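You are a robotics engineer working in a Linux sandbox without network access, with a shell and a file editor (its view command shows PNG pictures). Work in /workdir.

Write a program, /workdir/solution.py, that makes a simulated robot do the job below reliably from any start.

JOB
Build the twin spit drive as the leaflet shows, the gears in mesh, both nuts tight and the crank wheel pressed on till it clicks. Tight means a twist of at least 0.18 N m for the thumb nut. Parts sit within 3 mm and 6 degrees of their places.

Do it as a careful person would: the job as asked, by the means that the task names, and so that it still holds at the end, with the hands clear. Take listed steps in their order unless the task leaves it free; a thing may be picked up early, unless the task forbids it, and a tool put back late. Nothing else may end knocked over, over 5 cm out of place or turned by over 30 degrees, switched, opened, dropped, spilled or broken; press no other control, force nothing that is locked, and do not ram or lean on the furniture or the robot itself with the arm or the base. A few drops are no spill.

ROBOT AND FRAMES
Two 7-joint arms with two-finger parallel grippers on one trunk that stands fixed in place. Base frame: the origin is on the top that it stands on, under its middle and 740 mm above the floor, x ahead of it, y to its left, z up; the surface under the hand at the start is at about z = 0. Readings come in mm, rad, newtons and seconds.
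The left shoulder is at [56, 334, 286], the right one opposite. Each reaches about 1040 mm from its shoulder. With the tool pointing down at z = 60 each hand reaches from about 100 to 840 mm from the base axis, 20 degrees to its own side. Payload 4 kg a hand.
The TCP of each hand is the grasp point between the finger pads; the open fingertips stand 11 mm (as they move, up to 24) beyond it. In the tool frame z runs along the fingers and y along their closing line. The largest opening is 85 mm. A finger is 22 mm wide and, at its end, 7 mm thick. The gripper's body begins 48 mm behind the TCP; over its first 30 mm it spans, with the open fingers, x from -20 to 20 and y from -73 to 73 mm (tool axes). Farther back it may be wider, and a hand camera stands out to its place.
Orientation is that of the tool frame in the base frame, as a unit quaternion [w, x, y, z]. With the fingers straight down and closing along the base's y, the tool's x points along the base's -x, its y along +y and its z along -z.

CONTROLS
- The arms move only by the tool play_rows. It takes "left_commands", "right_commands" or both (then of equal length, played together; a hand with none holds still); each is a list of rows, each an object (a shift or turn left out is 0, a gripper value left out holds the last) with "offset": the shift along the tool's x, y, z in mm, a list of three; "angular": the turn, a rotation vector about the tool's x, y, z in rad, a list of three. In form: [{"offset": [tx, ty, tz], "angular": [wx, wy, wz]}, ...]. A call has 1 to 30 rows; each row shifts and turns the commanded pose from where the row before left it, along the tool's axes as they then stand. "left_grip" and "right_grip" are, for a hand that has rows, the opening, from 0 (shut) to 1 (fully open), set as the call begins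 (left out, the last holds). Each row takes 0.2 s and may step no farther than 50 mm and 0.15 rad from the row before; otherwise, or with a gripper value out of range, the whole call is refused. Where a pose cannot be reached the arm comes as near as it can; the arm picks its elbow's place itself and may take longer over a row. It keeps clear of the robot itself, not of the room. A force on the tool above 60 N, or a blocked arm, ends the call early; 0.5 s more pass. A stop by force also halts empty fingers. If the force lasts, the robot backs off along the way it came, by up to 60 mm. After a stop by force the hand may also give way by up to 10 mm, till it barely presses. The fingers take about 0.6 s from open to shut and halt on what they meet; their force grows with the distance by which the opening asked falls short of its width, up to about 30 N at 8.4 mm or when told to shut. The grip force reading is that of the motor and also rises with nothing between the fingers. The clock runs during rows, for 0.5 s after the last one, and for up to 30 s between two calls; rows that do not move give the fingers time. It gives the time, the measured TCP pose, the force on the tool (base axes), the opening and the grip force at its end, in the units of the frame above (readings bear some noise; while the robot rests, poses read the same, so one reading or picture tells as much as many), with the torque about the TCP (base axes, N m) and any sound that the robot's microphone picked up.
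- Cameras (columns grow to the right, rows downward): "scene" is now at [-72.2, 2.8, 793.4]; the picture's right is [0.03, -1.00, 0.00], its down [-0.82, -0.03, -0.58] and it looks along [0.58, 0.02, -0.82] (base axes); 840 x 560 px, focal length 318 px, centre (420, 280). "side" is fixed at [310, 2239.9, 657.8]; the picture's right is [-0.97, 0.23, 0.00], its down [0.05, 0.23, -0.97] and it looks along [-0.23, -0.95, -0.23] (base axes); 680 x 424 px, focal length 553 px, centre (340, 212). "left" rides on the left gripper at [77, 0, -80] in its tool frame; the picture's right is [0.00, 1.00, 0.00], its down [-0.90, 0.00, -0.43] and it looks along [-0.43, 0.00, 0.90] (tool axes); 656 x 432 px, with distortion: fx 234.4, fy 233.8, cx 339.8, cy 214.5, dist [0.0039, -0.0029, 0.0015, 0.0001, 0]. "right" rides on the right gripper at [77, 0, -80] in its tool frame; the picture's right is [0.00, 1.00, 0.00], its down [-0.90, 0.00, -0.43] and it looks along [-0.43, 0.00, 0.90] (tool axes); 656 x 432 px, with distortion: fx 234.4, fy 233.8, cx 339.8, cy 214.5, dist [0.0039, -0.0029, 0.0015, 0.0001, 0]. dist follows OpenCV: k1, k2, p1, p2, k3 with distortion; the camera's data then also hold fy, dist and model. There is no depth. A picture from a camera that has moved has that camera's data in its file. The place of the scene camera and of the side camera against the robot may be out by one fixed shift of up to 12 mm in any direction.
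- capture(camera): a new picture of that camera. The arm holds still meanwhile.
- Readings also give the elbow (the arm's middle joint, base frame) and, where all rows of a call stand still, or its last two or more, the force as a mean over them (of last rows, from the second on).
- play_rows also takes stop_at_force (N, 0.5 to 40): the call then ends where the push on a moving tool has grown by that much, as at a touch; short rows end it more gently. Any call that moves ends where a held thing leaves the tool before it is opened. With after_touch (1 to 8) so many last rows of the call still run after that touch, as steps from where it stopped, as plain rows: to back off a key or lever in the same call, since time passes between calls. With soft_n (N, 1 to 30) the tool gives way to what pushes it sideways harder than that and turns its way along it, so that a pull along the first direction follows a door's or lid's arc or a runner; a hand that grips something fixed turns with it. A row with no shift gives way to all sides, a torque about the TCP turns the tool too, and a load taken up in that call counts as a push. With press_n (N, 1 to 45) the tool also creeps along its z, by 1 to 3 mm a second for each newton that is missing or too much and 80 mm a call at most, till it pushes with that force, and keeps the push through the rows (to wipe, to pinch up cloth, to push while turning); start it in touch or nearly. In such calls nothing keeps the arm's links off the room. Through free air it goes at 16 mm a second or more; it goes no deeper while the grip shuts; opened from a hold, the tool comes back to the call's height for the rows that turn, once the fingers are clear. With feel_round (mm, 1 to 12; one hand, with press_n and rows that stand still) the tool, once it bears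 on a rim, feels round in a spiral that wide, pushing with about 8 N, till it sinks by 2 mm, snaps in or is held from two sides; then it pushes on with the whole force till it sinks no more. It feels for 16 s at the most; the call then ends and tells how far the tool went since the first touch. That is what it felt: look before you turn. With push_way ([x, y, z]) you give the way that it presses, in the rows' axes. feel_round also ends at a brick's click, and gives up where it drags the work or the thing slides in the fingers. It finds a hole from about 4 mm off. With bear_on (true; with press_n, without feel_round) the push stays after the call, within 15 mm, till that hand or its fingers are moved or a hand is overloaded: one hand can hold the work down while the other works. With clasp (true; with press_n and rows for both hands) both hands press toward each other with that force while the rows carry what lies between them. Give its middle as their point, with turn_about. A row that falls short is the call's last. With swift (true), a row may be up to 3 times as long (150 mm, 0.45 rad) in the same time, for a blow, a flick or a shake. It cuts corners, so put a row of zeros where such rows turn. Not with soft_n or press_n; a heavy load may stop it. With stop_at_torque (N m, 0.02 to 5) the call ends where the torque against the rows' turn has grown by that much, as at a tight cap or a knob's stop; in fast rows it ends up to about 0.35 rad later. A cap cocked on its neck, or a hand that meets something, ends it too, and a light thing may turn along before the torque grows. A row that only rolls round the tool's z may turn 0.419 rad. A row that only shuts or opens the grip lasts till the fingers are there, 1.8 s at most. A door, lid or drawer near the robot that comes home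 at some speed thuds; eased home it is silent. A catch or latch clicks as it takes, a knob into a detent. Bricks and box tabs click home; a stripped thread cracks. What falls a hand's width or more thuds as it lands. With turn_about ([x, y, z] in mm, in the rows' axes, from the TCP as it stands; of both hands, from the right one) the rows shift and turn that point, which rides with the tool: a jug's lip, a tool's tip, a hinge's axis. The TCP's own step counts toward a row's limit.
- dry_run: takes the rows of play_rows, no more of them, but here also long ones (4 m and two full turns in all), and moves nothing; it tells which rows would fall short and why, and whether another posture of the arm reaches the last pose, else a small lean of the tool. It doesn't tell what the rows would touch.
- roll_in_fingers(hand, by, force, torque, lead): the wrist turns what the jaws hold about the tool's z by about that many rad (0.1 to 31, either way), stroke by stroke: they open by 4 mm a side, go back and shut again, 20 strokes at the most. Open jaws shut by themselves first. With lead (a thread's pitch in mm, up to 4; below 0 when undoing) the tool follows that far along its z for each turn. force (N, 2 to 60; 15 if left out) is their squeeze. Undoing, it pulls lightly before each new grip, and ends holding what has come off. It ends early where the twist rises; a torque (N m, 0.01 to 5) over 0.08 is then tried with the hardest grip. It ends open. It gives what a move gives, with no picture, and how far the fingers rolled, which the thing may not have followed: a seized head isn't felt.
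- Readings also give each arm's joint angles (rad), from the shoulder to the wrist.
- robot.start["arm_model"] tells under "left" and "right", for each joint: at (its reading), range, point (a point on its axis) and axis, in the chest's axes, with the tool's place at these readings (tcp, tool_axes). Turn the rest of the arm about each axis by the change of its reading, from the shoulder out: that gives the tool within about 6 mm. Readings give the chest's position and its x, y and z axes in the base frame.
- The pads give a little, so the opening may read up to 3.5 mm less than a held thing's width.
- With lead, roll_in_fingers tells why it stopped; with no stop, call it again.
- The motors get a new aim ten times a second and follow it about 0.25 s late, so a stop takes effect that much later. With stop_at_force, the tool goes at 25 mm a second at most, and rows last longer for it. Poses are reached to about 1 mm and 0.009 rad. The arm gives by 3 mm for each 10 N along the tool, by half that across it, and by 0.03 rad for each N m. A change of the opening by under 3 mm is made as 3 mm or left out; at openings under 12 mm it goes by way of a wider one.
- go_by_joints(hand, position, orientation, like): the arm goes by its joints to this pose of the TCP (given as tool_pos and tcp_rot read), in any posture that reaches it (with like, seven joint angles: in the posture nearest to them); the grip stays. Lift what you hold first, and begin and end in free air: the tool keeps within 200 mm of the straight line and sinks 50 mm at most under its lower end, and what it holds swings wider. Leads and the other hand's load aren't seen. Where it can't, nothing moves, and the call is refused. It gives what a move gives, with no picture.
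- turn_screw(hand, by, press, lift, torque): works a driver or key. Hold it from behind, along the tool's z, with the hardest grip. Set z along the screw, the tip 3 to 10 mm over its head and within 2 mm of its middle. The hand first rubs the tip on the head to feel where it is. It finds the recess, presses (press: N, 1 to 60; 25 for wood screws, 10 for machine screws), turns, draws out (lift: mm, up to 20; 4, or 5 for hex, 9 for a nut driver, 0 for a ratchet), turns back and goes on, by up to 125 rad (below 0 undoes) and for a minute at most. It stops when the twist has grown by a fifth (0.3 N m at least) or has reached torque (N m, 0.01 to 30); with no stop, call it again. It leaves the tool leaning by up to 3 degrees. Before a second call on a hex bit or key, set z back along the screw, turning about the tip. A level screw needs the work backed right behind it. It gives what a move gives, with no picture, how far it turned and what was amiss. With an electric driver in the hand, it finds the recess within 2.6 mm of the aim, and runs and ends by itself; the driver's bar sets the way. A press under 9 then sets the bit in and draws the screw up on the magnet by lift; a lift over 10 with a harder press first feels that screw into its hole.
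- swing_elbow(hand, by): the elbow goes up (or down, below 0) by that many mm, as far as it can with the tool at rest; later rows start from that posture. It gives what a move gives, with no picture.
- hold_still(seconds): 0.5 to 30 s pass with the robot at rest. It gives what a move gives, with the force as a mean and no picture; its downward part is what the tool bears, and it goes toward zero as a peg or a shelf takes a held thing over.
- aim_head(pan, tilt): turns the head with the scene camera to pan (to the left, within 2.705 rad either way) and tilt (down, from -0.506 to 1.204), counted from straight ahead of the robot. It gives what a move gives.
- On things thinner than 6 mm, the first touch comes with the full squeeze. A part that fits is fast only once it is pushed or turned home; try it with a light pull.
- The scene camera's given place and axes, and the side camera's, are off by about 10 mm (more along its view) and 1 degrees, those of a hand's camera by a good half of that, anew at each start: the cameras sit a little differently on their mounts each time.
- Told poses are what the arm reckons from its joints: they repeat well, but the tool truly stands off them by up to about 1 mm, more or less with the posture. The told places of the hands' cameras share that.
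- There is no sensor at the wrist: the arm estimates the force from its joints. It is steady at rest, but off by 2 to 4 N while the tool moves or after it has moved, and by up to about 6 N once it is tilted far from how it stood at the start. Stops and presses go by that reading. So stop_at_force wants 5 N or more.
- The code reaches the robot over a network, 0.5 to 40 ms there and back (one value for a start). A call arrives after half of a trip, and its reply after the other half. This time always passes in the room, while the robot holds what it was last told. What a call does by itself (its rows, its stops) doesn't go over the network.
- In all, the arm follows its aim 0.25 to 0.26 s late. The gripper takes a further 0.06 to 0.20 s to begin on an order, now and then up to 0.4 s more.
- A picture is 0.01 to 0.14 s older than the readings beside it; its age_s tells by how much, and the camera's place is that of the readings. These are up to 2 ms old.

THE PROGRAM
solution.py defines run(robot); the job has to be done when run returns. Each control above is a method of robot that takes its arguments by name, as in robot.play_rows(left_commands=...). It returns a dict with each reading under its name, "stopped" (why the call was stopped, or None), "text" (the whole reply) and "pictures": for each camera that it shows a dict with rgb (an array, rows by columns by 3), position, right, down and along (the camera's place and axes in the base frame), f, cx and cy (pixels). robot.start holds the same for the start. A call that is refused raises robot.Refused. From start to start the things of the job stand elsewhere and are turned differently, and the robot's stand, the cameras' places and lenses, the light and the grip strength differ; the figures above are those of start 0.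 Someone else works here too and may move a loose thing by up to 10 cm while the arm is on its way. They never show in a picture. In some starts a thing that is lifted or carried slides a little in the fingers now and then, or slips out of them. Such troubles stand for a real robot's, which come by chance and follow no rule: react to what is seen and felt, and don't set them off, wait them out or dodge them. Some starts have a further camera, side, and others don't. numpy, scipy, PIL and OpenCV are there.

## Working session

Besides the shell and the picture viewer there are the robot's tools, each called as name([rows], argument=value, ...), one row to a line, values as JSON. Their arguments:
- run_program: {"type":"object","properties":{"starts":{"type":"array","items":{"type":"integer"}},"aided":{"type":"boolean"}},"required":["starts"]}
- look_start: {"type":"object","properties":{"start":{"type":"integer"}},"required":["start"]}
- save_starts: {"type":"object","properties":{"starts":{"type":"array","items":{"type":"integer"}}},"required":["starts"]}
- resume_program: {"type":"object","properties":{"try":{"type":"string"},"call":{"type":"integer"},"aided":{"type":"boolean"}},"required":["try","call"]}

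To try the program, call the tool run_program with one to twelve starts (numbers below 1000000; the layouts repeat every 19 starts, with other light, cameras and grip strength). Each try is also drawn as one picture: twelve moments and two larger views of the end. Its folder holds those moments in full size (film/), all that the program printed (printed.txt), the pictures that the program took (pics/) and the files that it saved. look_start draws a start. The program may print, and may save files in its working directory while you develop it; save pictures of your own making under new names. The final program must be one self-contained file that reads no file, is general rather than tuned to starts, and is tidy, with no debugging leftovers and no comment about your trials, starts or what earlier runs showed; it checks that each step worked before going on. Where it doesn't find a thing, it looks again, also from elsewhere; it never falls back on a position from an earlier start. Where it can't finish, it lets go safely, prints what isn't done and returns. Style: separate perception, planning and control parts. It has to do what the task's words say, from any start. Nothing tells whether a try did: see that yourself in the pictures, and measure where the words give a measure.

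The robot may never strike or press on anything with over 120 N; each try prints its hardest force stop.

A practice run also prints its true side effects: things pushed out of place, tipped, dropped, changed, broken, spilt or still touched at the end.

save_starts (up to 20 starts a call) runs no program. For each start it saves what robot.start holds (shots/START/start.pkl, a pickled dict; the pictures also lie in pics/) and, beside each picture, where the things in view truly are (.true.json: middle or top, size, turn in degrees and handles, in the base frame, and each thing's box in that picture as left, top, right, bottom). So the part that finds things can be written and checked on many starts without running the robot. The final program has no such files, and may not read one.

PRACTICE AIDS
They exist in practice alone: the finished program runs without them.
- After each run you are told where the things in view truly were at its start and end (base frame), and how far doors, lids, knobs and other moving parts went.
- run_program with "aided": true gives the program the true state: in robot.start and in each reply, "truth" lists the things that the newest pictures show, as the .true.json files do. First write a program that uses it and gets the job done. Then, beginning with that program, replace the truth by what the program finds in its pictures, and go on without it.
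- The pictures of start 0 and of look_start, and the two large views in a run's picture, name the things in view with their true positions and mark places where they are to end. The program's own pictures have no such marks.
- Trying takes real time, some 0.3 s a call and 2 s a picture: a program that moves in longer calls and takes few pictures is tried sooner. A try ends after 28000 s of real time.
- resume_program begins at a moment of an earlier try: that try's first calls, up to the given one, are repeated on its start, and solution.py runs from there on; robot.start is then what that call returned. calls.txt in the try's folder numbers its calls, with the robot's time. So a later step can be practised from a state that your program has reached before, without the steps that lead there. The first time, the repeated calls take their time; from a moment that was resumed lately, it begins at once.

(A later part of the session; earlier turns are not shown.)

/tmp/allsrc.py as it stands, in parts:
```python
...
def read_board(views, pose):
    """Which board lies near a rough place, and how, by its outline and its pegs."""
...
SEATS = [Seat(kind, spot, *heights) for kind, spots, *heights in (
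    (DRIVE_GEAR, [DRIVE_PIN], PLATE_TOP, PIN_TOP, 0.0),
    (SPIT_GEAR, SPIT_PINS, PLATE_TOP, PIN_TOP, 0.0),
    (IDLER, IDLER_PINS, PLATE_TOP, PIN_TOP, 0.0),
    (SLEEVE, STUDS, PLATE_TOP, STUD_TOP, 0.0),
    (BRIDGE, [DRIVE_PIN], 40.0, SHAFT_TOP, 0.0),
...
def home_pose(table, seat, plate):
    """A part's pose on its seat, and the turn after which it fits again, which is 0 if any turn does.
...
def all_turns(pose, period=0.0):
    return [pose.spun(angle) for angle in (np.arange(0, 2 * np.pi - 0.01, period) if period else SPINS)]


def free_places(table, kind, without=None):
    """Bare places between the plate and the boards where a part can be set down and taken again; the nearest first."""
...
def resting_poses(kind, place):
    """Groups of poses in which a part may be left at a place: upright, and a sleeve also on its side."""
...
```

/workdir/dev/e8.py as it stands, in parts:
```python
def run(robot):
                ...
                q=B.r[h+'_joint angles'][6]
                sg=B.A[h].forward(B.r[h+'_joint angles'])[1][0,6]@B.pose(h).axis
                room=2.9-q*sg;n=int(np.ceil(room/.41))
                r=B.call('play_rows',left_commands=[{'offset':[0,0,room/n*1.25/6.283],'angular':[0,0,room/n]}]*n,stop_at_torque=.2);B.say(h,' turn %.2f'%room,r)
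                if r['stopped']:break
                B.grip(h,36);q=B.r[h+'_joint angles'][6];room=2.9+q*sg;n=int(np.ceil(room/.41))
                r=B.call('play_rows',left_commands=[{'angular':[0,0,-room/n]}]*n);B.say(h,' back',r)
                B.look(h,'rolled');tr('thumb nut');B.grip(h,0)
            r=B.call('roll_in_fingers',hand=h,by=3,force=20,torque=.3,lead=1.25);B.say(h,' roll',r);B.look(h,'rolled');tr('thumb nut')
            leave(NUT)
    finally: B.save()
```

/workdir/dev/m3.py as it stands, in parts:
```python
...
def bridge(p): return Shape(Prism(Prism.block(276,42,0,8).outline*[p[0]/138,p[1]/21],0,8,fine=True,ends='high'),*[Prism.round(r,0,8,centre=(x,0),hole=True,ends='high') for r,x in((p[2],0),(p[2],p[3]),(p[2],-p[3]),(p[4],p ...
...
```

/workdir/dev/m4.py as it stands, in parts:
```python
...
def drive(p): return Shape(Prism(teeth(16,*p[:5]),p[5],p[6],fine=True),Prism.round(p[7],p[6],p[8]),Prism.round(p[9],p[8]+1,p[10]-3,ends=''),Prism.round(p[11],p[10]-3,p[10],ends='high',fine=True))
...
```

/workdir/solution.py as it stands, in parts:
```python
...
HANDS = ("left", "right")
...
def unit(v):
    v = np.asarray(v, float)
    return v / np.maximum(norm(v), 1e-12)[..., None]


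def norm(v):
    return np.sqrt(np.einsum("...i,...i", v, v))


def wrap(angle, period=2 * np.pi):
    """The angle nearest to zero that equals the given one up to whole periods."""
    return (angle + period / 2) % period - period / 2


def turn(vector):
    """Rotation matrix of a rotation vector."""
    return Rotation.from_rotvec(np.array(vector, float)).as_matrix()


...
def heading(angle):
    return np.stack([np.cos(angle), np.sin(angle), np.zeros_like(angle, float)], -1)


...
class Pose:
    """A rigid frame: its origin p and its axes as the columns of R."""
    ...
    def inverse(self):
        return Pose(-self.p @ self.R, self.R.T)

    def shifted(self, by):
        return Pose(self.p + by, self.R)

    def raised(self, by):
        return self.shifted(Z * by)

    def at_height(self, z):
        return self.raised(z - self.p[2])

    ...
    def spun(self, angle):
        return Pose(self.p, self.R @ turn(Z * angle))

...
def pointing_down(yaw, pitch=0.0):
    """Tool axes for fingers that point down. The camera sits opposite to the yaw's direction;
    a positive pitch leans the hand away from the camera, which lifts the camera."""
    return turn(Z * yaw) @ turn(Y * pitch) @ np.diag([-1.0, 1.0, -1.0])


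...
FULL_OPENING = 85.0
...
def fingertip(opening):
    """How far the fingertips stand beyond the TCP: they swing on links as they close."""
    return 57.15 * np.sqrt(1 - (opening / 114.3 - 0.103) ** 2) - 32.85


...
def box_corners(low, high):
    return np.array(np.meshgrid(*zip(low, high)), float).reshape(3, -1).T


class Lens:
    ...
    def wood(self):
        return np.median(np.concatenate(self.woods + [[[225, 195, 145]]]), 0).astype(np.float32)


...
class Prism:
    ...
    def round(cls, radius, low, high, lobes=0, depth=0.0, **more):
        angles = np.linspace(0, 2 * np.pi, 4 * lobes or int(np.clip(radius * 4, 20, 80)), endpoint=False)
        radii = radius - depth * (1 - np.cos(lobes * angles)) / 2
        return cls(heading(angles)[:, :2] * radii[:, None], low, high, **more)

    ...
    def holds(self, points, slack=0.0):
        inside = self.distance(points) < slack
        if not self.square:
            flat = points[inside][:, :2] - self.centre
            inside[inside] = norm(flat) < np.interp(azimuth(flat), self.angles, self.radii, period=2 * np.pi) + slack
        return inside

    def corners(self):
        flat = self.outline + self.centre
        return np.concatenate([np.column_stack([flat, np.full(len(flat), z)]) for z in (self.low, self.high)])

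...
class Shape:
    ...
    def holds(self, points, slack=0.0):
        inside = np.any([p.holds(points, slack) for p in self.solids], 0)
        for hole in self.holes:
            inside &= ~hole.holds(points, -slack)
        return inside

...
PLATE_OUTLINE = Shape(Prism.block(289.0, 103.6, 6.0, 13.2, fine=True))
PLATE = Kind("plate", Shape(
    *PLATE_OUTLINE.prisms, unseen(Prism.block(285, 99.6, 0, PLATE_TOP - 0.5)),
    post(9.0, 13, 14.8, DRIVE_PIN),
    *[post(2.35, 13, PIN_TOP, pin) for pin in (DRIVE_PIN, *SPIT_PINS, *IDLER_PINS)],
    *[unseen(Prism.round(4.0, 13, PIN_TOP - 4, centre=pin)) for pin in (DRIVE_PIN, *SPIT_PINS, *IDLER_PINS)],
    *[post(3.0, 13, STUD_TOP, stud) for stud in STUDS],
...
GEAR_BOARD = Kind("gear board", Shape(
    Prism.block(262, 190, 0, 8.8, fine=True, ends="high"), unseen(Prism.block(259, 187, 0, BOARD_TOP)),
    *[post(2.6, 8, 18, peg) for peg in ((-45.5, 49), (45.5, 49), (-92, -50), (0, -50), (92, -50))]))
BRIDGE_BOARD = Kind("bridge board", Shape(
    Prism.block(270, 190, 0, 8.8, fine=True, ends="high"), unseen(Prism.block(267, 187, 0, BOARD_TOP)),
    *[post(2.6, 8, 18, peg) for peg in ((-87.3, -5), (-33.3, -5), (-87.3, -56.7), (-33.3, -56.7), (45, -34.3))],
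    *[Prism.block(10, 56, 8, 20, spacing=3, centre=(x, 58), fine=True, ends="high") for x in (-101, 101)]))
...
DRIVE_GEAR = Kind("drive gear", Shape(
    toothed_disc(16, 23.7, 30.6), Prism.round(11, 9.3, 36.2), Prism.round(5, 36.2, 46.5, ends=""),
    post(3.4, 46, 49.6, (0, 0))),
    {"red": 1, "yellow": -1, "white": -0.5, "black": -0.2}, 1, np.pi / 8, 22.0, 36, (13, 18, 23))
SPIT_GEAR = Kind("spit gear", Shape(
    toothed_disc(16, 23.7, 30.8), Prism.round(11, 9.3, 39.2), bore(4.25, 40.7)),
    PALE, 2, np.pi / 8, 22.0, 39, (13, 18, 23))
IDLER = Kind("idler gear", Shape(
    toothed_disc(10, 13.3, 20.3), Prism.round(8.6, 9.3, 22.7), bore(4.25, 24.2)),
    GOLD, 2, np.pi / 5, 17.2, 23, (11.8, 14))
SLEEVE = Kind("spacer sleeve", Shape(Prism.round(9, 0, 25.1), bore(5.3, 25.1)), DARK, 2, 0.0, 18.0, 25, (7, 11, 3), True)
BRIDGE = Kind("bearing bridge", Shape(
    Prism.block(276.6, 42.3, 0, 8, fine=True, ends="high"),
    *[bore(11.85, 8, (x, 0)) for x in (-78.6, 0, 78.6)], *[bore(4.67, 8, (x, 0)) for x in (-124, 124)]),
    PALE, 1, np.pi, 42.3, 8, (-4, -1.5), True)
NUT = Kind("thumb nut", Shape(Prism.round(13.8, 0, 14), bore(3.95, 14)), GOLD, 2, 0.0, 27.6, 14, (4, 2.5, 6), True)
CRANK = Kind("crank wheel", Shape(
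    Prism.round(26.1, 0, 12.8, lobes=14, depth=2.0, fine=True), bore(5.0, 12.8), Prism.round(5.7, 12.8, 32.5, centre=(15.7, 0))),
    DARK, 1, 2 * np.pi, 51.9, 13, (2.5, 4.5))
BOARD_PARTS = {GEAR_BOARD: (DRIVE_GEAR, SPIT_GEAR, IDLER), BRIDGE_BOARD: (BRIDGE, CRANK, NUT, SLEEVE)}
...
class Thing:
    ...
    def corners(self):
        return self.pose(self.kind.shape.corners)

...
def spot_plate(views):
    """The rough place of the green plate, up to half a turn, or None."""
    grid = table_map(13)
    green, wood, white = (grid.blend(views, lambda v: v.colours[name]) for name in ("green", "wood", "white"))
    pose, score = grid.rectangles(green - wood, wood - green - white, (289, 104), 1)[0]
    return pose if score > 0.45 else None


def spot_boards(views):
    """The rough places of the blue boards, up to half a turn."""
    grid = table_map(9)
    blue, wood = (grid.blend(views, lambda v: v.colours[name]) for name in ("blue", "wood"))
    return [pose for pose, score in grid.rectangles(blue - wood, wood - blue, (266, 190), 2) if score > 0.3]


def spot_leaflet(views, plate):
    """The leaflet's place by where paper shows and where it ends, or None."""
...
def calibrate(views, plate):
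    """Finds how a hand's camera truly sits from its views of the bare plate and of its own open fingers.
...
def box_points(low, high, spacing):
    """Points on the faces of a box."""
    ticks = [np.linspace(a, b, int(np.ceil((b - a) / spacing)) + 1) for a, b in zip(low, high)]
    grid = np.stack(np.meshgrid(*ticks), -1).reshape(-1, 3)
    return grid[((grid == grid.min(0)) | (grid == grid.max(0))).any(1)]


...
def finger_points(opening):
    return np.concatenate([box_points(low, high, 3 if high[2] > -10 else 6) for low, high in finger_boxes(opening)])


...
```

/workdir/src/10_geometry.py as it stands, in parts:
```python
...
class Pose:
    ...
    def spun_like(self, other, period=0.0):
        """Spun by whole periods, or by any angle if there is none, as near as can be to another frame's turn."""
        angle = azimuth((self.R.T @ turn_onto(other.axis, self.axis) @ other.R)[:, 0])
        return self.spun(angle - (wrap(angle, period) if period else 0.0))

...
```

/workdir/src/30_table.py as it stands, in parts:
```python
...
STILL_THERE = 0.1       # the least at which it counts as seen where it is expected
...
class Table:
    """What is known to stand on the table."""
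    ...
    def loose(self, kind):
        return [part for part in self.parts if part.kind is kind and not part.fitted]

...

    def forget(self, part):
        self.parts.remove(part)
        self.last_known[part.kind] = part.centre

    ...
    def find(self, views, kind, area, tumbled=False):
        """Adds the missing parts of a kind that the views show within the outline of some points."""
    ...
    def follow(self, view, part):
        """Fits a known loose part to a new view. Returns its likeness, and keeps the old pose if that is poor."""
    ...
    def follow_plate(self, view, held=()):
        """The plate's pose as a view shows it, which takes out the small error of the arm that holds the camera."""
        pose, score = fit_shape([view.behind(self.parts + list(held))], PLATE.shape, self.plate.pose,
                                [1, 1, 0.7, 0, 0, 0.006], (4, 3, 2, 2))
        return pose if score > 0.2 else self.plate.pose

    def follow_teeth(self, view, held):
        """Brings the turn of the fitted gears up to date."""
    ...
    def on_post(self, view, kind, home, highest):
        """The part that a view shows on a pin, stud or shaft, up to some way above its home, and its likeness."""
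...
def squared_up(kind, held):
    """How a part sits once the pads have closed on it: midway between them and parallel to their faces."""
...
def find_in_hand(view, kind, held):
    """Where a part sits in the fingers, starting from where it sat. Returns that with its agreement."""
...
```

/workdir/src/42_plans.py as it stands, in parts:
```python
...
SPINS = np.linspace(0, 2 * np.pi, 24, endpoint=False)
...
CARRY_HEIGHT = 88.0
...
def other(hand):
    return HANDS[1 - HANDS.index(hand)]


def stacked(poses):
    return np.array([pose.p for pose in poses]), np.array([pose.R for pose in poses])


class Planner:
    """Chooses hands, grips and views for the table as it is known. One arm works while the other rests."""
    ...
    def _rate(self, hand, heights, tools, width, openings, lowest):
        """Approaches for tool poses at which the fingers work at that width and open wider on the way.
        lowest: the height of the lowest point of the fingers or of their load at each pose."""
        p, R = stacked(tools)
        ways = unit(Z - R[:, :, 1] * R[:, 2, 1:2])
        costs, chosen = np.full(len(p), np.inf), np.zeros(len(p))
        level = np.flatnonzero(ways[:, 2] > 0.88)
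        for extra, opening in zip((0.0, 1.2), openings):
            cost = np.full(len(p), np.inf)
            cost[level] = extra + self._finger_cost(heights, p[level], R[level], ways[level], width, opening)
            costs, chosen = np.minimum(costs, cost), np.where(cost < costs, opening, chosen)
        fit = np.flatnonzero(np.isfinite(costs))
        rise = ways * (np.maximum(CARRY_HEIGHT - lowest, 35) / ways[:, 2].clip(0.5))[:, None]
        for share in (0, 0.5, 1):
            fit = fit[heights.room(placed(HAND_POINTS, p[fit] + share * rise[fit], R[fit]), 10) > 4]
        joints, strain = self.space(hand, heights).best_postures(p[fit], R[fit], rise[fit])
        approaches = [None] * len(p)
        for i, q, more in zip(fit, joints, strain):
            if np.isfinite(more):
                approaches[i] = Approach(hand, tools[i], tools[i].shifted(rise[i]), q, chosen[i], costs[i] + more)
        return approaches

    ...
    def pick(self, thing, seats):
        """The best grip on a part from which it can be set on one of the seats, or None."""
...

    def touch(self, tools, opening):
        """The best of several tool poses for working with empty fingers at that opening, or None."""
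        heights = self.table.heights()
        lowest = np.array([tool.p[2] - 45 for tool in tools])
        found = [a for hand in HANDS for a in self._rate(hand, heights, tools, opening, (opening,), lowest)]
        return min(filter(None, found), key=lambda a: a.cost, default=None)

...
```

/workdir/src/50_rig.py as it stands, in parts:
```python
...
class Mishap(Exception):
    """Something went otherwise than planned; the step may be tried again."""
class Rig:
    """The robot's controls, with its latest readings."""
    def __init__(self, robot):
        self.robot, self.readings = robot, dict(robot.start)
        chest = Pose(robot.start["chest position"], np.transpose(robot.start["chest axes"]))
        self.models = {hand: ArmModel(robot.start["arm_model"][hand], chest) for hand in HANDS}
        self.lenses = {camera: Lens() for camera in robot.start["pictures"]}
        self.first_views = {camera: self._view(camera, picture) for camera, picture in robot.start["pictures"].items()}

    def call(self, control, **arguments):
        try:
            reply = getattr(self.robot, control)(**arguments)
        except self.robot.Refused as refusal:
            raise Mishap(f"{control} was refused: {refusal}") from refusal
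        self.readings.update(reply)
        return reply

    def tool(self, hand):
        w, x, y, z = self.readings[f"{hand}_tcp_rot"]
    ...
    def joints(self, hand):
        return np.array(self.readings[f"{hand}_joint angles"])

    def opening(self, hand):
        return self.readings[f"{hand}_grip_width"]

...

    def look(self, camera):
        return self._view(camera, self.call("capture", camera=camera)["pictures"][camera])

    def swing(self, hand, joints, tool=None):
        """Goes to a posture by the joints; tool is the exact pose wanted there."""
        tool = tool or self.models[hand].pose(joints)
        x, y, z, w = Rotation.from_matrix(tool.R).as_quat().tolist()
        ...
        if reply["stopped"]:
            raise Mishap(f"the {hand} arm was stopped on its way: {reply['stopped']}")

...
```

```bash
cd /workdir; python - <<'EOF'
p='src/50_rig.py';s=open(p).read()
s=s.replace('''        self.robot, self.readings = robot, dict(robot.start)
''','''        self.robot, self.readings, self.sounds = robot, dict(robot.start), []
''')
s=s.replace('''        self.readings.update(reply)
        return reply
''','''        self.readings.update(reply)
        self.sounds.append(str(reply.get("heard") or ""))
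        return reply
''')
s=s.replace('''    def look(self, camera):''','''    def heard(self, sound, since):
        """Whether that sound came with any reply after the given number of them."""
        return any(sound in heard for heard in self.sounds[since:])

    def look(self, camera):''')
s=s.rstrip('\n')+'\n\n\n'
open(p,'w').write(s)
EOF
cat > src/51_arms.py <<'EOF'
@dataclass
class Load:
    """A part in the fingers: its pose in the tool's frame, and the pose in which it lay before."""
    hand: str
    kind: Kind
    held: Pose
    origin: Pose


class Arms:
    """Moves one arm at a time along planned routes, and keeps track of what it holds."""

    def __init__(self, rig, table):
        self.rig, self.table, self.planner, self.load = rig, table, Planner(rig.models, table, rig.joints), None

    def carried(self, hand):
        """Points of the fingers and of their load, in the tool's frame."""
        points = finger_points(round(self.rig.opening(hand)))[::9]
        if self.load and self.load.hand == hand:
            points = np.concatenate([points, self.load.held(self.load.kind.shape.corners[::5])])
        return points

    @property
    def held_part(self):
        return Thing(self.load.kind, self.rig.tool(self.load.hand) @ self.load.held)

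    def check_load(self, reply=None):
        """Raises a mishap if the fingers have lost their load."""
        if self.load and self.rig.opening(self.load.hand) < self.load.kind.width - 5:
            self.drop("has slipped out of the fingers")

    def drop(self, why):
        kind, self.table.last_known[self.load.kind] = self.load.kind, self.held_part.centre
        self.load = None
        raise Mishap(f"the {kind.name} {why}")

    def reach(self, approach, opening=None):
        """Brings a hand to the start of an approach, after the other has made way."""
        self.park(other(approach.hand))
        self.rise(approach.hand)
        if opening is not None and abs(self.rig.opening(approach.hand) - opening) > 2:
            self.rig.grip(approach.hand, opening)
        self.travel(approach.hand, approach.joints, approach.hover)

    def park(self, hand):
        rest = self.planner.rest(hand)
        if np.abs(self.rig.joints(hand) - rest).max() > 0.25:
            self.rise(hand)
            self.travel(hand, rest)

    def rise(self, hand):
        """Lifts the hand, in the plane of its pads, till the fingers and their load are above all the work."""
        tool = self.rig.tool(hand)
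        missing = CARRY_HEIGHT - tool(self.carried(hand))[:, 2].min()
        if missing > 8:
            way = way_out(tool.R)
            self.glide(hand, tool.shifted(way * min(missing, 20)), tool.shifted(way * missing / way[2]), step=15)

    def travel(self, hand, joints, tool=None):
        trouble = Mishap(f"the {hand} arm finds no way")
        for seed in range(5):
            route = self.planner.route(hand, joints, self.carried(hand), seed)
            try:
                for posture in route or ():
                    self.rig.swing(hand, posture, tool if posture is route[-1] else None)
                    self.check_load()
            except Mishap as mishap:
                trouble = mishap
                if mishap.__cause__ is None:
                    self.check_load()
                    raise
            else:
                if route:
                    return
        raise trouble

    def glide(self, hand, *stops, **options):
        reply = self.rig.glide(hand, *stops, **options)
        self.check_load()
        return reply

    def lower(self, hand, goal, beyond=0.0, step=4.0):
        """Moves to a pose, or some way down beyond it, till the tool meets something. Returns how far above it is."""
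        self.glide(hand, goal.raised(-beyond), step=step, stop_at_force=8)
        return self.rig.tool(hand).p[2] - goal.p[2]

    def press(self, hand, force, *stops):
        """Pushes straight down with a force, while the tool goes through the stops or else stands still."""
        tool = self.rig.tool(hand)
        return self.glide(hand, *(stops or [tool] * 6), press_n=force, push_way=(-Z @ tool.R).tolist())


class Scout:
    """Takes the pictures that the table is read from."""

    def __init__(self, rig, table, arms):
        self.rig, self.table, self.arms = rig, table, arms
        self.cameras = {hand: rig.first_views[hand] for hand in HANDS}

    def view_of(self, points, distances, earlier=(), hands=HANDS):
        """A hand's view of some points from another side than the earlier ones, or None."""
        cameras = {hand: self.cameras[hand] for hand in hands}
        approach = self.arms.planner.look(cameras, points, distances, [view.pose.p for view in earlier])
        if approach is None:
            return None
        try:
            self.arms.reach(approach, FULL_OPENING)
        except Mishap as mishap:
            print(f"A view is left out: {mishap}.")
            return None
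        return self.rig.look(approach.hand)

    def views_of(self, points, distances, count, earlier=(), hands=HANDS):
        views = list(earlier)
        for _ in range(count):
            views += filter(None, [self.view_of(points, distances, views, hands)])
        return views

    def get_bearings(self):
        """Finds the plate, the boards and the leaflet, and calibrates the hands' cameras on the bare plate."""
        views = list(self.rig.first_views.values())
        for view in self._wider_views():
            views += filter(None, [view])
            if self.table.spot(views):
                break
        else:
            raise Mishap("the plate, the two boards and the leaflet were not all found")
        for hand in HANDS:
            self._calibrate(hand)

    def _wider_views(self):
        """Nothing at first; then views past the plate, where the leaflet may stand, and at last of all the table."""
        yield None
        spots = [[x, y, 0] for x in (500, 250) for y in (0, 350, -350)]
        if self.table.plate and len(self.table.boards) == 2:
            aside = 230 * np.cross(Z, unit(self.table.boards[0].pose.p - self.table.boards[1].pose.p))
            spots = [self.table.plate.pose.p + aside, self.table.plate.pose.p - aside] + spots
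        for number, spot in enumerate(np.array(spots, float)):
            yield self.view_of(box_corners(spot - [200, 200, 0], spot + 200), (450, 550))
            if number == 1:
                for hand in HANDS:
                    self.arms.park(hand)
                yield self.rig.look("scene")

    def _calibrate(self, hand):
        views = []
        for count in (2, 1, 1, 1):
            views = self.views_of(self.table.plate.pose(PLATE_OUTLINE.corners[::4]), (190, 230, 280), count, views, [hand])
            pose, score = calibrate(views[::-1][:3], self.table.plate.pose) if views else (None, 0.0)
            if score > 0.5:
                self.table.plate.pose = pose
                return
        raise Mishap(f"the {hand} hand's camera does not make out the plate")

    def survey_boards(self):
        """Finds the parts on and about the boards."""
        for board in sorted(self.table.boards, key=lambda board: board.pose.p[1]):
            points = board.pose(box_points((-165, -125, 15), (165, 125, 15), 40))
            views = self.views_of(points, (250, 290, 340), 3)
            if views:
                read = read_board(views, board.pose)
                board.kind, board.pose = read.kind, read.pose
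            for kind in BOARD_PARTS[board.kind]:
                self.table.last_known[kind] = board.pose.p
                self.table.find(views, kind, board.pose(box_corners((-175, -135, 0), (175, 135, 10))))

    def seek(self, kind):
        """Looks for a part that is not where it was: round its last known place, then farther and farther off."""
        centre = self.table.last_known.get(kind, self.table.plate.pose.p) * [1, 1, 0]
        spots = [centre] + [centre + far * heading(angle) for far, step in ((210, 4), (420, 2)) for angle in SPINS[::step]]
        half = 150 + 100 * (kind is BRIDGE)
        for spot in spots:
            points, views = spot + box_points((-half, -half, 15), (half, half, 15), 50), []
            for count in (2, 1)[:2 if spot is centre else 1] if spot[0] > 0 and norm(spot) < 1000 else ():
                views = self.views_of(points, (260, 300, 360), count, views)
                self.table.find(views, kind, points, tumbled=True)
                if self.table.loose(kind):
                    return
        raise Mishap(f"no {kind.name} was found")


EOF
cat > src/52_fitter.py <<'EOF'
TIGHT = 0.25            # N m asked of each nut
THREAD_PITCH = 1.25
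ROLL_OPENING = 41.0


class Fitter:
    """Takes parts, sets them on their seats, screws and presses them home, and checks each of these."""

    def __init__(self, rig, table, arms):
        self.rig, self.table, self.arms, self.planner = rig, table, arms, arms.planner

    def resting_on(self, seat, plate=None):
        """Where a part comes to rest on its seat, and the turn after which it fits again."""
        pose, period = home_pose(self.table, seat, plate or self.table.plate.pose)
        return pose.raised(seat.rest), period

    def take(self, part, approach):
        """Grips a part and lifts it, looking twice on the way down whether it still lies as planned."""
        hand, kind, planned = approach.hand, part.kind, part.pose
        self.arms.reach(approach, approach.opening)
        grip = self._regard(part, planned, approach)
        way = way_out(grip.R)
        clear = part.corners[:, 2].max() + 10 - grip(self.arms.carried(hand))[:, 2].min()
        self.arms.glide(hand, grip.shifted(way * clear / way[2]), step=12, stop_at_force=8)
        grip = self._regard(part, planned, approach)
        self.arms.glide(hand, grip.shifted(way * (clear - 4) / way[2]))
        if self.arms.lower(hand, grip) > 2.5:
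            self.table.forget(part)
            raise Mishap(f"the fingers met something on their way down to the {kind.name}")
        self.rig.grip(hand, 0)
        self.table.forget(part)
        if abs(self.rig.opening(hand) - kind.width + 1) > 3:
            width = self.rig.opening(hand)
            self.rig.grip(hand, max(approach.opening, width + 6))
            raise Mishap(f"the fingers closed to {width:.0f} mm, which is not the {kind.name}'s width")
        held = self.rig.tool(hand).inverse() @ part.pose
        held = held @ kind.flip if kind.reversible and (approach.tool.inverse() @ planned).R[2, 2] > 0 else held
        self.arms.load = Load(hand, kind, squared_up(kind, held), part.pose)
        self.arms.rise(hand)
        self._see_load()

    def _regard(self, part, planned, approach):
        """The planned grip, moved along with the part as a new picture shows it."""
        if self.table.follow(self.rig.look(approach.hand), part) < STILL_THERE:
            self.table.forget(part)
            raise Mishap(f"the {part.kind.name} is no longer where it was")
        pose = part.pose if part.kind is BRIDGE else part.pose.spun_like(planned)
        if pose.gap(planned)[0] > 7 or pose.gap(planned)[1] > 0.2:
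            raise Mishap(f"the {part.kind.name} lies otherwise than it seemed")
        return pose @ planned.inverse() @ approach.tool

    def _see_load(self):
        load = self.arms.load
        view = self.rig.look(load.hand)
        load.held, _ = find_in_hand(view, load.kind, load.held)
        return view

    def put_down(self, poses):
        """Sets the load down in one of several poses and lets go. Returns whether there was a way to."""
        load = self.arms.load
        approach = self.planner.place(load.hand, load.kind, load.held, poses)
        if approach is None:
            return False
        pose = approach.tool @ load.held
        self.arms.reach(approach)
        self._see_load()
        goal = pose.spun_like(self.arms.held_part.pose) @ load.held.inverse()
        self.arms.glide(load.hand, goal.at_height(self.rig.tool(load.hand).p[2]))
        self.arms.lower(load.hand, goal.raised(12), step=10)
        self.arms.lower(load.hand, goal, beyond=4, step=3)
        part = self.let_go(approach.opening)
        self.table.parts.append(part)
        if self.table.follow(self.rig.look(load.hand), part) < STILL_THERE:
            self.table.forget(part)
        return True

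    def let_go(self, opening):
        """Opens the fingers and lifts the hand. Returns the part as it was left."""
        hand, part, self.arms.load = self.arms.load.hand, self.arms.held_part, None
        self.table.last_known[part.kind] = part.centre
        self.rig.grip(hand, opening)
        self.arms.rise(hand)
        return part

    def insert(self, seat):
        """Sets the load on its pin, stud or shaft, lets go and looks how it sits. Returns the part."""
        load = self.arms.load
        for _ in range(4):
            approach = self.planner.place(load.hand, load.kind, load.held, all_turns(*self.resting_on(seat)))
            if approach is None:
                raise Mishap(f"the {load.kind.name} can't reach its place as it is held")
            self.arms.reach(approach)
            if self._thread_on(seat, approach):
                self.let_go(approach.opening)
                return self.inspect(load.hand, seat, seat.rest)
            self.arms.rise(load.hand)
        raise Mishap(f"the {load.kind.name} does not go on")

    def _aim(self, seat):
        """The tool's pose that puts the load on its seat, from one picture of both."""
        view, part = self._see_load(), self.arms.held_part
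        if seat.kind.teeth:
            self.table.follow_teeth(view, part)
        pose, period = self.resting_on(seat, self.table.follow_plate(view, [part]))
        return pose.spun_like(part.pose, period) @ self.arms.load.held.inverse()

    def _thread_on(self, seat, approach):
        """Lowers the load onto its seat, wiggling where it catches. Returns whether it went on."""
        hand, travel = approach.hand, seat.entry - seat.foot - seat.rest
        for clearance in (None, 5.0):
            goal = self._aim(seat)
            if goal.gap(approach.tool)[1] > 0.3:
                return False
            self.arms.glide(hand, goal.at_height(self.rig.tool(hand).p[2]) if clearance is None else goal.raised(travel + 3))
            if clearance is None and self.arms.lower(hand, goal.raised(travel + 5), step=10) > 3:
                return False
        gap = self.arms.lower(hand, goal, beyond=2.5, step=3)
        for reach in (0.8, 1.5, 2.2, 1.5):
            if gap < 1.3:
                break
            self.arms.press(hand, 6, *wiggle(self.arms.held_part, self.arms.load.held, goal, reach))
            gap = self.rig.tool(hand).p[2] - goal.p[2]
        if seat.kind is CRANK and gap < 2.5:
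            self.snapped = self._press_till_snap(hand, (19, 24))
        return gap < max(2.5, 0.5 * travel)

    def _press_till_snap(self, hand, forces):
        since = len(self.rig.sounds) - 2
        for force in forces:
            self.arms.press(hand, force)
            if self.rig.heard("snap", since):
                return True
        return False

    def inspect(self, hand, seat, highest):
        """Looks how the part on a seat sits, and notes it. Raises a mishap if it stands higher than that above its home."""
        view = self.rig.look(hand)
        home, _ = home_pose(self.table, seat, self.table.follow_plate(view))
        part, score = self.table.on_post(view, seat.kind, home, seat.entry - seat.foot + 4)
        if score < STILL_THERE:
            raise Mishap(f"the {seat.kind.name} is not on its place")
        self.table.parts.append(part)
        self.rise = part.pose.p[2] - home.p[2]
        if self.rise > highest + 2.2 or part.pose.tilt > 0.09:
            raise Mishap(f"the {seat.kind.name} stands {self.rise:.1f} mm above its home")
        part.fitted, part.pose = True, Pose(home.p + Z * max(self.rise, 0), turn(Z * part.pose.yaw))
        return part

    def _come_over(self, seat, part, level, width, opening):
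        """Brings an empty hand straight over a fitted part, with its fingertips to close at a level above the part's foot.
        Returns the hand and the tool's pose for that."""
        reach = level + fingertip(width)
        approach = self.planner.touch([Pose(part.pose(Z * reach), pointing_down(yaw)) for yaw in SPINS], opening, part)
        if approach is None:
            raise Mishap(f"no hand can stand straight over the {part.kind.name}")
        self.arms.reach(approach, opening)
        self.table.forget(part)
        part = self.inspect(approach.hand, seat, seat.rest)
        return approach.hand, part, Pose(part.pose(Z * reach), approach.tool.R)

    def tighten(self, seat, nut):
        """Screws a nut down its stud till the twist asked for is reached with the nut on the bridge."""
        for _ in range(5):
            hand, nut, grip = self._come_over(seat, nut, 4.0, NUT.width, ROLL_OPENING)
            self.arms.glide(hand, grip.raised(20))
            if self.arms.lower(hand, grip) > 2.5:
                continue
            stopped = self._roll(hand, 2 * np.pi * (max(self.rise, 0) / THREAD_PITCH + 1.2))
            stopped = stopped and self._roll(hand, 1.0)
            self.arms.rise(hand)
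            self.table.forget(nut)
            nut = self.inspect(hand, seat, seat.rest)
            if stopped and self.rise < 1.5:
                return
        raise Mishap("the thumb nut does not come tight")

    def _roll(self, hand, angle):
        """Turns the nut on by up to that angle. Returns whether the twist rose to what is asked."""
        strokes = int(np.ceil(angle / 30))
        for _ in range(strokes):
            reply = self.rig.call("roll_in_fingers", hand=hand, by=angle / strokes, force=20, torque=TIGHT, lead=THREAD_PITCH)
            if reply["stopped"]:
                return "torque asked for" in reply["stopped"]
        return False

    def press_home(self, seat, crank):
        """Presses the crank wheel on with the fingertips, unless it has clicked already."""
        for _ in range(3):
            if self.snapped:
                return
            hand, crank, touch = self._come_over(seat, crank, CRANK.grip_top + 1.5, 28.0, 28.0)
            self.arms.glide(hand, touch.raised(25))
            if abs(self.arms.lower(hand, touch, beyond=5, step=3)) < 4:
                self.snapped = self._press_till_snap(hand, (25, 35, 45))
            self.arms.rise(hand)
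        if not self.snapped:
            raise Mishap("the crank wheel has not clicked")


EOF
cat > src/60_job.py <<'EOF'
# ======================================================================================
# The job
# ======================================================================================

ATTEMPTS = 8


class Job:
    """Fills the seats in the leaflet's order, and tries a step again after a mishap."""

    def __init__(self, robot):
        self.rig, self.table = Rig(robot), Table()
        self.arms = Arms(self.rig, self.table)
        self.scout, self.fitter = Scout(self.rig, self.table, self.arms), Fitter(self.rig, self.table, self.arms)
        self.to_do = list(SEATS)

    def prepare(self):
        self.scout.get_bearings()
        self.scout.survey_boards()

    def build(self):
        while self.to_do:
            self.fill(self.to_do[0])
            print(f"The {self.to_do.pop(0).kind.name} is on.")

    def fill(self, seat):
        for _ in range(ATTEMPTS):
            try:
                self.fetch(seat)
                part = self.fitter.insert(seat)
                if seat.kind is NUT:
                    self.fitter.tighten(seat, part)
                if seat.kind is CRANK:
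                    self.fitter.press_home(seat, part)
                return
            except Mishap as mishap:
                print(f"Trying again: {mishap}.")
                self.empty_hand()
        raise Mishap(f"the {seat.kind.name} could not be fitted")

    def fetch(self, seat):
        """Takes a part for a seat, by way of a free place if it can't go there as it lies."""
        kind, planner = seat.kind, self.arms.planner
        pose, period = self.fitter.resting_on(seat)
        goals = all_turns(pose, period * (kind is BRIDGE))
        for _ in range(3):
            if not self.table.loose(kind):
                self.scout.seek(kind)
            plans = [(planner.pick(part, goals), part) for part in self.table.loose(kind)]
            if any(approach for approach, _ in plans):
                approach, part = min((plan for plan in plans if plan[0]), key=lambda plan: plan[0].cost)
                return self.fitter.take(part, approach)
            part = plans[0][1]
            approach, poses = planner.restage(part, goals)
            if approach is None:
                self.table.forget(part)
                break
            self.fitter.take(part, approach)
            if not self.fitter.put_down(poses):
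                break
        raise Mishap(f"no grip was found that brings the {kind.name} to its place")

    def empty_hand(self):
        """Sets down what is still held: on a free place, or else where it was taken from."""
        load = self.arms.load
        if load is None:
            return
        try:
            places = free_places(self.table, load.kind)[:6]
            choices = [poses for place in places for poses in resting_poses(load.kind, place)] + [[load.origin]]
            any(self.fitter.put_down(poses) for poses in choices)
        except Mishap as mishap:
            print(f"While setting it down: {mishap}.")

    def withdraw(self):
        self.empty_hand()
        for hand in HANDS:
            try:
                self.arms.park(hand)
            except Mishap as mishap:
                print(f"The {hand} arm stays where it is: {mishap}.")


def run(robot):
    job = Job(robot)
    try:
        job.prepare()
        job.build()
    except Mishap as mishap:
        print(f"Giving up: {mishap}.")
    job.withdraw()
    print("Not done: " + ", ".join(seat.kind.name for seat in job.to_do) + "." if job.to_do else "The spit drive is built.")
EOF
python - <<'EOF'
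p='/workdir/src/42_plans.py';s=open(p).read()
s=s.replace('''def stacked(poses):''','''def way_out(R):
    """The steepest way up that lies in the plane of the pads, for one or more sets of tool axes."""
    return unit(Z - R[..., 1] * R[..., 2, 1:2])


def wiggle(part, held, goal, reach):
    """Tool poses that take a held part round two small circles about its goal and twist it to and fro."""
    centre = (goal @ held).at_height(part.pose.p[2])
    twist = 0.25 * part.kind.period * reach / 2.2 if part.kind.teeth else reach / 110 * (part.kind is BRIDGE)
    angles = np.linspace(0, 4 * np.pi, 24, endpoint=False)
    poses = [centre.shifted(reach * heading(angle)).spun(twist * np.sin(1.5 * angle)) for angle in angles]
    return [pose @ held.inverse() for pose in poses + [centre] * 4]


def stacked(poses):''')
s=s.replace("ways = unit(Z - R[:, :, 1] * R[:, 2, 1:2])","ways = way_out(R)")
s=s.replace('''    def touch(self, tools, opening):
        """The best of several tool poses for working with empty fingers at that opening, or None."""
        heights = self.table.heights()
''','''    def restage(self, thing, seats):
        """A grip on a part, and poses on a free place to leave it in, from which it can be brought to a seat."""
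        for place in free_places(self.table, thing.kind, thing)[:5]:
            for poses in resting_poses(thing.kind, place):
                approach = self.pick(thing, poses)
                if approach and self.pick(Thing(thing.kind, poses[0]), seats):
                    return approach, poses
        return None, None

    def touch(self, tools, opening, part):
        """The best of several tool poses for working on a part with empty fingers at that opening, or None."""
        heights = self.table.heights(part)
''')
open(p,'w').write(s)
p='/workdir/src/30_table.py';s=open(p).read()
s=s.replace('''    def forget(self, part):''','''    def spot(self, views):
        """Notes the rough places of the plate, the boards and the leaflet. Returns whether all were seen."""
        plate = spot_plate(views)
        self.boards = [Thing(BRIDGE_BOARD, pose) for pose in spot_boards(views)]
        if plate:
            self.plate, self.leaflet = Thing(PLATE, plate), spot_leaflet(views, plate)
        return self.leaflet is not None and len(self.boards) == 2

    def forget(self, part):''')
open(p,'w').write(s)
EOF
cat > dev/drive.py <<'EOF'


# ---------------------------------------------------------------- development driver
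import pickle,time,traceback
np.set_printoptions(precision=2,suppress=True,linewidth=150)
_T=open('trace.txt','w')
def tr(*a): print(_R.n,*a,file=_T,flush=True)
class Recorder:
    def __init__(s,robot):
        s._r=robot;s.start=robot.start;s.Refused=robot.Refused;s.f=open('log.pkl','wb');s.n=0;s.t0=time.time();s.clock=0
        s.note('start',robot.start)
    def note(s,*a): pickle.dump(a,s.f);s.f.flush()
    def __getattr__(s,name):
        def f(**k):
            try: r=getattr(s._r,name)(**k)
            except s.Refused as e:
                s.note('refused',name,k,str(e));tr('REFUSED',name,str(e)[:200]);print('REFUSED',s.n,name,str(e)[:100]);raise
            s.n+=1;s.note('call',s.n,name,k,r);s.clock=r.get('clock',s.clock)
            odd=[l for l in r.get('text','').split('\n') if not l.startswith(('left_','right_','clock','chest','head p','truth','left j','right j','stopped'))and l.strip() and name!='capture']
            if name!='capture':
                h=k.get('hand') or ('left' if 'left_commands' in k else 'right')
                o={a:(b if not isinstance(b,(list,float)) else round(b,2) if isinstance(b,float) else len(b)) for a,b in k.items() if a not in('hand','position','orientation','like','push_way')}
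                tr('  .',name[:4],h[0],str(o).replace("'",'').replace('left_','').replace('right_','').replace('commands','n') if o else '',r[h+'_tool_pos'],'F',r[h+'_force'],'w',r[h+'_grip_width'],'t',r['clock'],(r['stopped'] or '')[:90],odd or '')
            if any('lean' in l for l in odd): print('!!',s.n,odd)
            return r
        return f
_KINDS={k.name:k for k in(PLATE,GEAR_BOARD,BRIDGE_BOARD,DRIVE_GEAR,SPIT_GEAR,IDLER,SLEEVE,BRIDGE,NUT,CRANK)}
def _pp(p): return f'{p.p} t{np.degrees(p.tilt):.1f} y{np.degrees(p.yaw):.1f}'
def _th(t): return (t.kind.name,t.pose.p,t.pose.R,t.fitted)
def _state(job):
    T=job.table
    return dict(n=_R.n,things=[_th(t) for t in T.things],leaflet=(T.leaflet.p,T.leaflet.R),done=len(SEATS)-len(job.to_do),
      lenses={c:(l.error,l.calibrated,[l.wood[None]]*5) for c,l in job.rig.lenses.items()},last={k.name:v for k,v in T.last_known.items()},rests=job.arms.planner.rests)
def _wrap(owner,name,after):
    get=(lambda:globals()[name]) if owner is None else (lambda:getattr(owner,name))
    f=get()
    def g(*a,**k):
        t=time.process_time();r=f(*a,**k);after(r,time.process_time()-t,*a,**k);return r
    if owner is None: globals()[name]=g
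    else: setattr(owner,name,g)
def _ap(a): return 'None' if a is None else f'{a.hand} {a.tool.p} tilt{np.degrees(np.pi-a.tool.tilt):.0f} open{a.opening:.0f} c{a.cost:.1f}'
def _snap(tag,*a): _R.note('see',_R.n,tag,_state(_J),*a)
_wrap(None,'find_in_hand',lambda r,t,v,k,h:(tr('inhand',k.name,h.p,'->',r[0].p,f'pitch {np.degrees(np.arcsin(h.R[0,2])):.1f}->{np.degrees(np.arcsin(r[0].R[0,2])):.1f} roll {np.degrees(np.arcsin(r[0].R[1,2])):.1f} a{r[1]:.2f}'),_snap('inhand',k.name,(h.p,h.R),(r[0].p,r[0].R))))
_wrap(None,'calibrate',lambda r,t,v,p:tr('calibrate',_pp(r[0]),round(r[1],2),v[0].lens.error))
_wrap(Table,'follow',lambda r,t,s,v,p:(tr('follow',p.kind.name,_pp(p.pose),f'L{r:.2f}'),_snap('follow',_th(p))))
_wrap(Table,'follow_plate',lambda r,t,s,v,h=():tr('plate',r.p-s.plate.pose.p,round(np.degrees(wrap(r.yaw-s.plate.pose.yaw)),2),'POOR'*(r is s.plate.pose)))
_wrap(Table,'on_post',lambda r,t,s,v,k,home,hi:(tr('on_post',k.name,r[0].pose.p-home.p,f't{np.degrees(r[0].pose.tilt):.1f} L{r[1]:.2f}'),_snap('on_post',_th(r[0]),(home.p,home.R))))
_wrap(Table,'find',lambda r,t,s,v,k,area,**m:(tr('find',k.name,len(v),[_pp(p.pose) for p in s.loose(k)],f'{t:.0f}s'),_snap('find',k.name,len(v),area)))
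_wrap(Planner,'pick',lambda r,t,s,th,seats:tr('plan pick',th.kind.name,_ap(r),'' if r is None else f'pitch{np.degrees(np.arccos(abs((r.tool.inverse()@th.pose).R[2,2]))):.0f}',f'{t:.0f}s'))
_wrap(Planner,'place',lambda r,t,*a:tr('plan place',_ap(r)))
_wrap(Planner,'touch',lambda r,t,*a:tr('plan touch',_ap(r)))
_wrap(Arms,'lower',lambda r,t,*a,**k:tr(f'gap {r:.1f}'))
_fill=Job.fill
def _f(job,seat):
    st=_state(job);_R.note('checkpoint',st);tr('=== step',st['done'],seat.kind.name,'t',_R.clock,'real',round(time.time()-_R.t0))
    if st['done']==_STOP: raise Mishap('stop')
    return _fill(job,seat)
Job.fill=_f
_print=print
def print(*a,**k):
    if 'file' in k: return _print(*a,**k)
    tr('PRINT',*a)
    if not str(a[0]).endswith(' is on.'): _print(_R.n,*a)
_init=Job.__init__;_prep=Job.prepare
def _i(job,robot):
    global _J
    _J=job;_init(job,robot)
Job.__init__=_i
def _restore(job):
    T=job.table;st=_ST;th=[Thing(_KINDS[n],Pose(p,R),f) for n,p,R,f in st['things']]
    T.plate,T.boards,T.parts=th[0],th[1:3],th[3:];T.leaflet=Pose(*st['leaflet']);T.last_known={_KINDS[k]:v for k,v in st['last'].items()}
    job.to_do=SEATS[st['done']:];job.arms.planner.rests=st['rests']
    for c,(e,cal,w) in st['lenses'].items(): l=job.rig.lenses[c];l.error,l.calibrated,l.woods=e,cal,list(w)
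_run=run
def run(robot):
    global _R,_ST
    _R=Recorder(robot)
    if _FROM:
        f=open(_FROM[0]+'/log.pkl','rb');first=pickle.load(f)[1]
        while True:
            r=pickle.load(f)
            if r[0]=='checkpoint' and r[1]['done']==_FROM[1]: break
        _ST=r[1];_R.n=_ST['n'];Job.prepare=_restore
        now=dict(robot.start);now.pop('pictures',None)
        f=open(_FROM[0]+'/log.pkl','rb');R={}
        while True:
            r=pickle.load(f)
            if r[0]=='start': R.update(r[1]);first=dict(r[1])
            if r[0]=='call': R.update(r[4])
            if r[0]=='checkpoint' and r[1]['done']==_FROM[1]: break
        _R.start={**R,**now,'pictures':first['pictures']};_R.note('start',_R.start)
        _v=Rig.__init__
        def _ri(rig,robot):
            _v(rig,robot)
            for h in HANDS: rig.first_views[h].opening=85.
        Rig.__init__=_ri
    _run(_R)
    print('real',round(time.time()-_R.t0),'cpu',round(time.process_time()),'sim',_R.clock)
EOF
cat > dev/build.sh <<'EOF'
#!/bin/bash
# build.sh            final program
# build.sh dev [FROM] [STOP] [extra]
cd /workdir
if [ "$1" = dev ]; then (cat src/*.py; echo; echo "_FROM=${2:-None};_STOP=${3:-99}"; cat dev/drive.py $4) > solution.py; else cat src/*.py > solution.py; fi
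python -m pyflakes solution.py 2>/dev/null | head; python -c "import ast;ast.parse(open('solution.py').read())"; wc -l solution.py
EOF
chmod +x dev/build.sh; dev/build.sh dev
```

```text
2221 solution.py
```

run_program(starts=[21,25], aided=true)

```text
start 21: the program ran to its end; ended at 979 s after 280 calls; force stops 0; side effects: none; picture: runs/013_start21/film.png
truly, at the start (base frame, mm): spit drive plate middle [484.0, 138.0, 30.0], turned 85.0 degrees; spit gear middle [522.0, -307.0, 28.0], turned 49.0 degrees; idler gear middle [517.0, -109.0, 22.0], turned 85.0 degrees; drive gear middle [578.0, -168.0, 35.0], turned 86.0 degrees; idler gear middle [441.0, -278.0, 22.0], turned -119.0 degrees; spit gear middle [425.0, -100.0, 28.0], turned 21.0 degrees; spacer sleeve middle [615.0, 460.0, 13.0], turned 15.0 degrees; spacer sleeve middle [571.0, 578.0, 23.0], turned -31.0 degrees; bearing bridge middle [453.0, 462.0, 24.0], turned 92.0 degrees; thumb nut middle [546.0, 395.0, 17.0], turned -91.0 degrees; thumb nut middle [613.0, 521.0, 9.0], turned -104.0 degrees; crank wheel middle [544.0, 510.0, 27.0], turned 92.0 degrees; gear board middle [528.0, -165.0, 9.0], turned 86.0 degrees; spit drive leaflet middle [266.0, 250.0, 133.0], turned 85.0 degrees; bridge board middle [511.0, 464.0, 10.0], turned 92.0 degrees
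truly, at the end (base frame, mm): spit drive plate middle [484.0, 138.0, 30.0], turned 85.0 degrees; spit gear middle [495.0, 216.0, 36.0], turned 164.0 degrees; idler gear middle [468.0, 179.0, 27.0], turned 111.0 degrees; drive gear middle [488.0, 137.0, 40.0], turned 85.0 degrees; idler gear middle [461.0, 100.0, 27.0], turned -50.0 degrees; spit gear middle [482.0, 59.0, 36.0], turned -37.0 degrees; spacer sleeve middle [498.0, 261.0, 28.0], turned 60.0 degrees; bearing bridge middle [488.0, 137.0, 44.0], turned 85.0 degrees; thumb nut middle [499.0, 261.0, 55.0], turned -132.0 degrees; thumb nut middle [613.0, 521.0, 9.0], turned -104.0 degrees; crank wheel middle [544.0, 510.0, 27.0], turned 92.0 degrees; green t-shirt middle [359.0, -483.0, 32.0], its own corners (two of the hem, then the upper outer ends) [[355.0, -404.0, 1.0], [363.0, -476.0, 1.0], [261.0, -532.0, 1.0], [436.0, -428.0, 1.0]], the middle of its top edge [337.0, -567.0, 5.0], 20% lying open; bridge board middle [510.0, 464.0, 10.0], turned 92.0 degrees; spit drive leaflet middle [266.0, 250.0, 133.0], turned 85.0 degrees
solution.py:2172: RuntimeWarning: invalid value encountered in arccos
  _wrap(Planner,'pick',lambda r,t,s,th,seats:tr('plan pick',th.kind.name,_ap(r),'' if r is None else f'pitch{np.degrees(np.arccos(abs((r.tool.inverse()@th.pose).R[2,2]))):.0f}',f'{t:.0f}s'))
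254 Trying again: the thumb nut does not come tight.
254 Trying again: no grip was found that brings the thumb nut to its place.
259 Trying again: no grip was found that brings the thumb nut to its place.
263 Trying again: no grip was found that brings the thumb nut to its place.
267 Trying again: no grip was found that brings the thumb nut to its place.
271 Trying again: no grip was found that brings the thumb nut to its place.
275 Trying again: no grip was found that brings the thumb nut to its place.
279 Trying again: no grip was found that brings the thumb nut to its place.
279 Giving up: the thumb nut could not be fitted.
280 Not done: thumb nut, thumb nut, crank wheel.
280 real 1290 cpu 294 sim 978.6

start 25: the program ran to its end; ended at 953 s after 294 calls; force stops 0; side effects: none; picture: runs/013_start25/film.png
truly, at the start (base frame, mm): spit drive plate middle [476.0, 143.0, 30.0], turned -92.0 degrees; spit gear middle [587.0, -278.0, 31.0], turned -163.0 degrees; idler gear middle [437.0, -187.0, 22.0], turned 122.0 degrees; drive gear middle [436.0, -283.0, 35.0], turned 7.0 degrees; idler gear middle [408.0, -52.0, 19.0], turned -128.0 degrees; spit gear middle [604.0, -60.0, 31.0], turned 120.0 degrees; spacer sleeve middle [610.0, 436.0, 23.0], turned -2.0 degrees; spacer sleeve middle [533.0, 396.0, 23.0], turned -76.0 degrees; bearing bridge middle [477.0, 476.0, 24.0], turned 94.0 degrees; thumb nut middle [571.0, 337.0, 11.0], turned -3.0 degrees; thumb nut middle [552.0, 472.0, 17.0], turned -83.0 degrees; crank wheel middle [600.0, 550.0, 27.0], turned 161.0 degrees; spit drive leaflet middle [264.0, 232.0, 133.0], turned 93.0 degrees; gear board middle [508.0, -165.0, 9.0], turned 88.0 degrees; bridge board middle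 [535.0, 480.0, 10.0], turned 94.0 degrees
truly, at the end (base frame, mm): spit drive plate middle [476.0, 143.0, 30.0], turned -92.0 degrees; spit gear middle [476.0, 222.0, 36.0], turned -103.0 degrees; idler gear middle [495.0, 104.0, 27.0], turned 116.0 degrees; drive gear middle [473.0, 144.0, 40.0], turned -2.0 degrees; idler gear middle [498.0, 182.0, 27.0], turned 134.0 degrees; spit gear middle [469.0, 65.0, 36.0], turned 121.0 degrees; spacer sleeve middle [478.0, 268.0, 28.0], turned 33.0 degrees; bearing bridge middle [473.0, 144.0, 44.0], turned 87.0 degrees; thumb nut middle [477.0, 268.0, 55.0], turned 29.0 degrees; thumb nut middle [467.0, 20.0, 55.0], turned -117.0 degrees; crank wheel middle [473.0, 144.0, 70.0], turned 71.0 degrees; green t-shirt middle [360.0, -483.0, 32.0], its own corners (two of the hem, then the upper outer ends) [[355.0, -404.0, 1.0], [364.0, -476.0, 1.0], [261.0, -532.0, 1.0], [436.0, -428.0, 1.0]], the middle of its top edge [337.0, -567.0, 5.0], 20% lying open; bridge board middle [535.0, 480.0, 10.0], turned 94.0 degrees; spit drive leaflet middle [264.0, 232.0, 133.0], turned 93.0 degrees
solution.py:2172: RuntimeWarning: invalid value encountered in arccos
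  _wrap(Planner,'pick',lambda r,t,s,th,seats:tr('plan pick',th.kind.name,_ap(r),'' if r is None else f'pitch{np.degrees(np.arccos(abs((r.tool.inverse()@th.pose).R[2,2]))):.0f}',f'{t:.0f}s'))
294 The spit drive is built.
294 real 1221 cpu 104 sim 953.4
```

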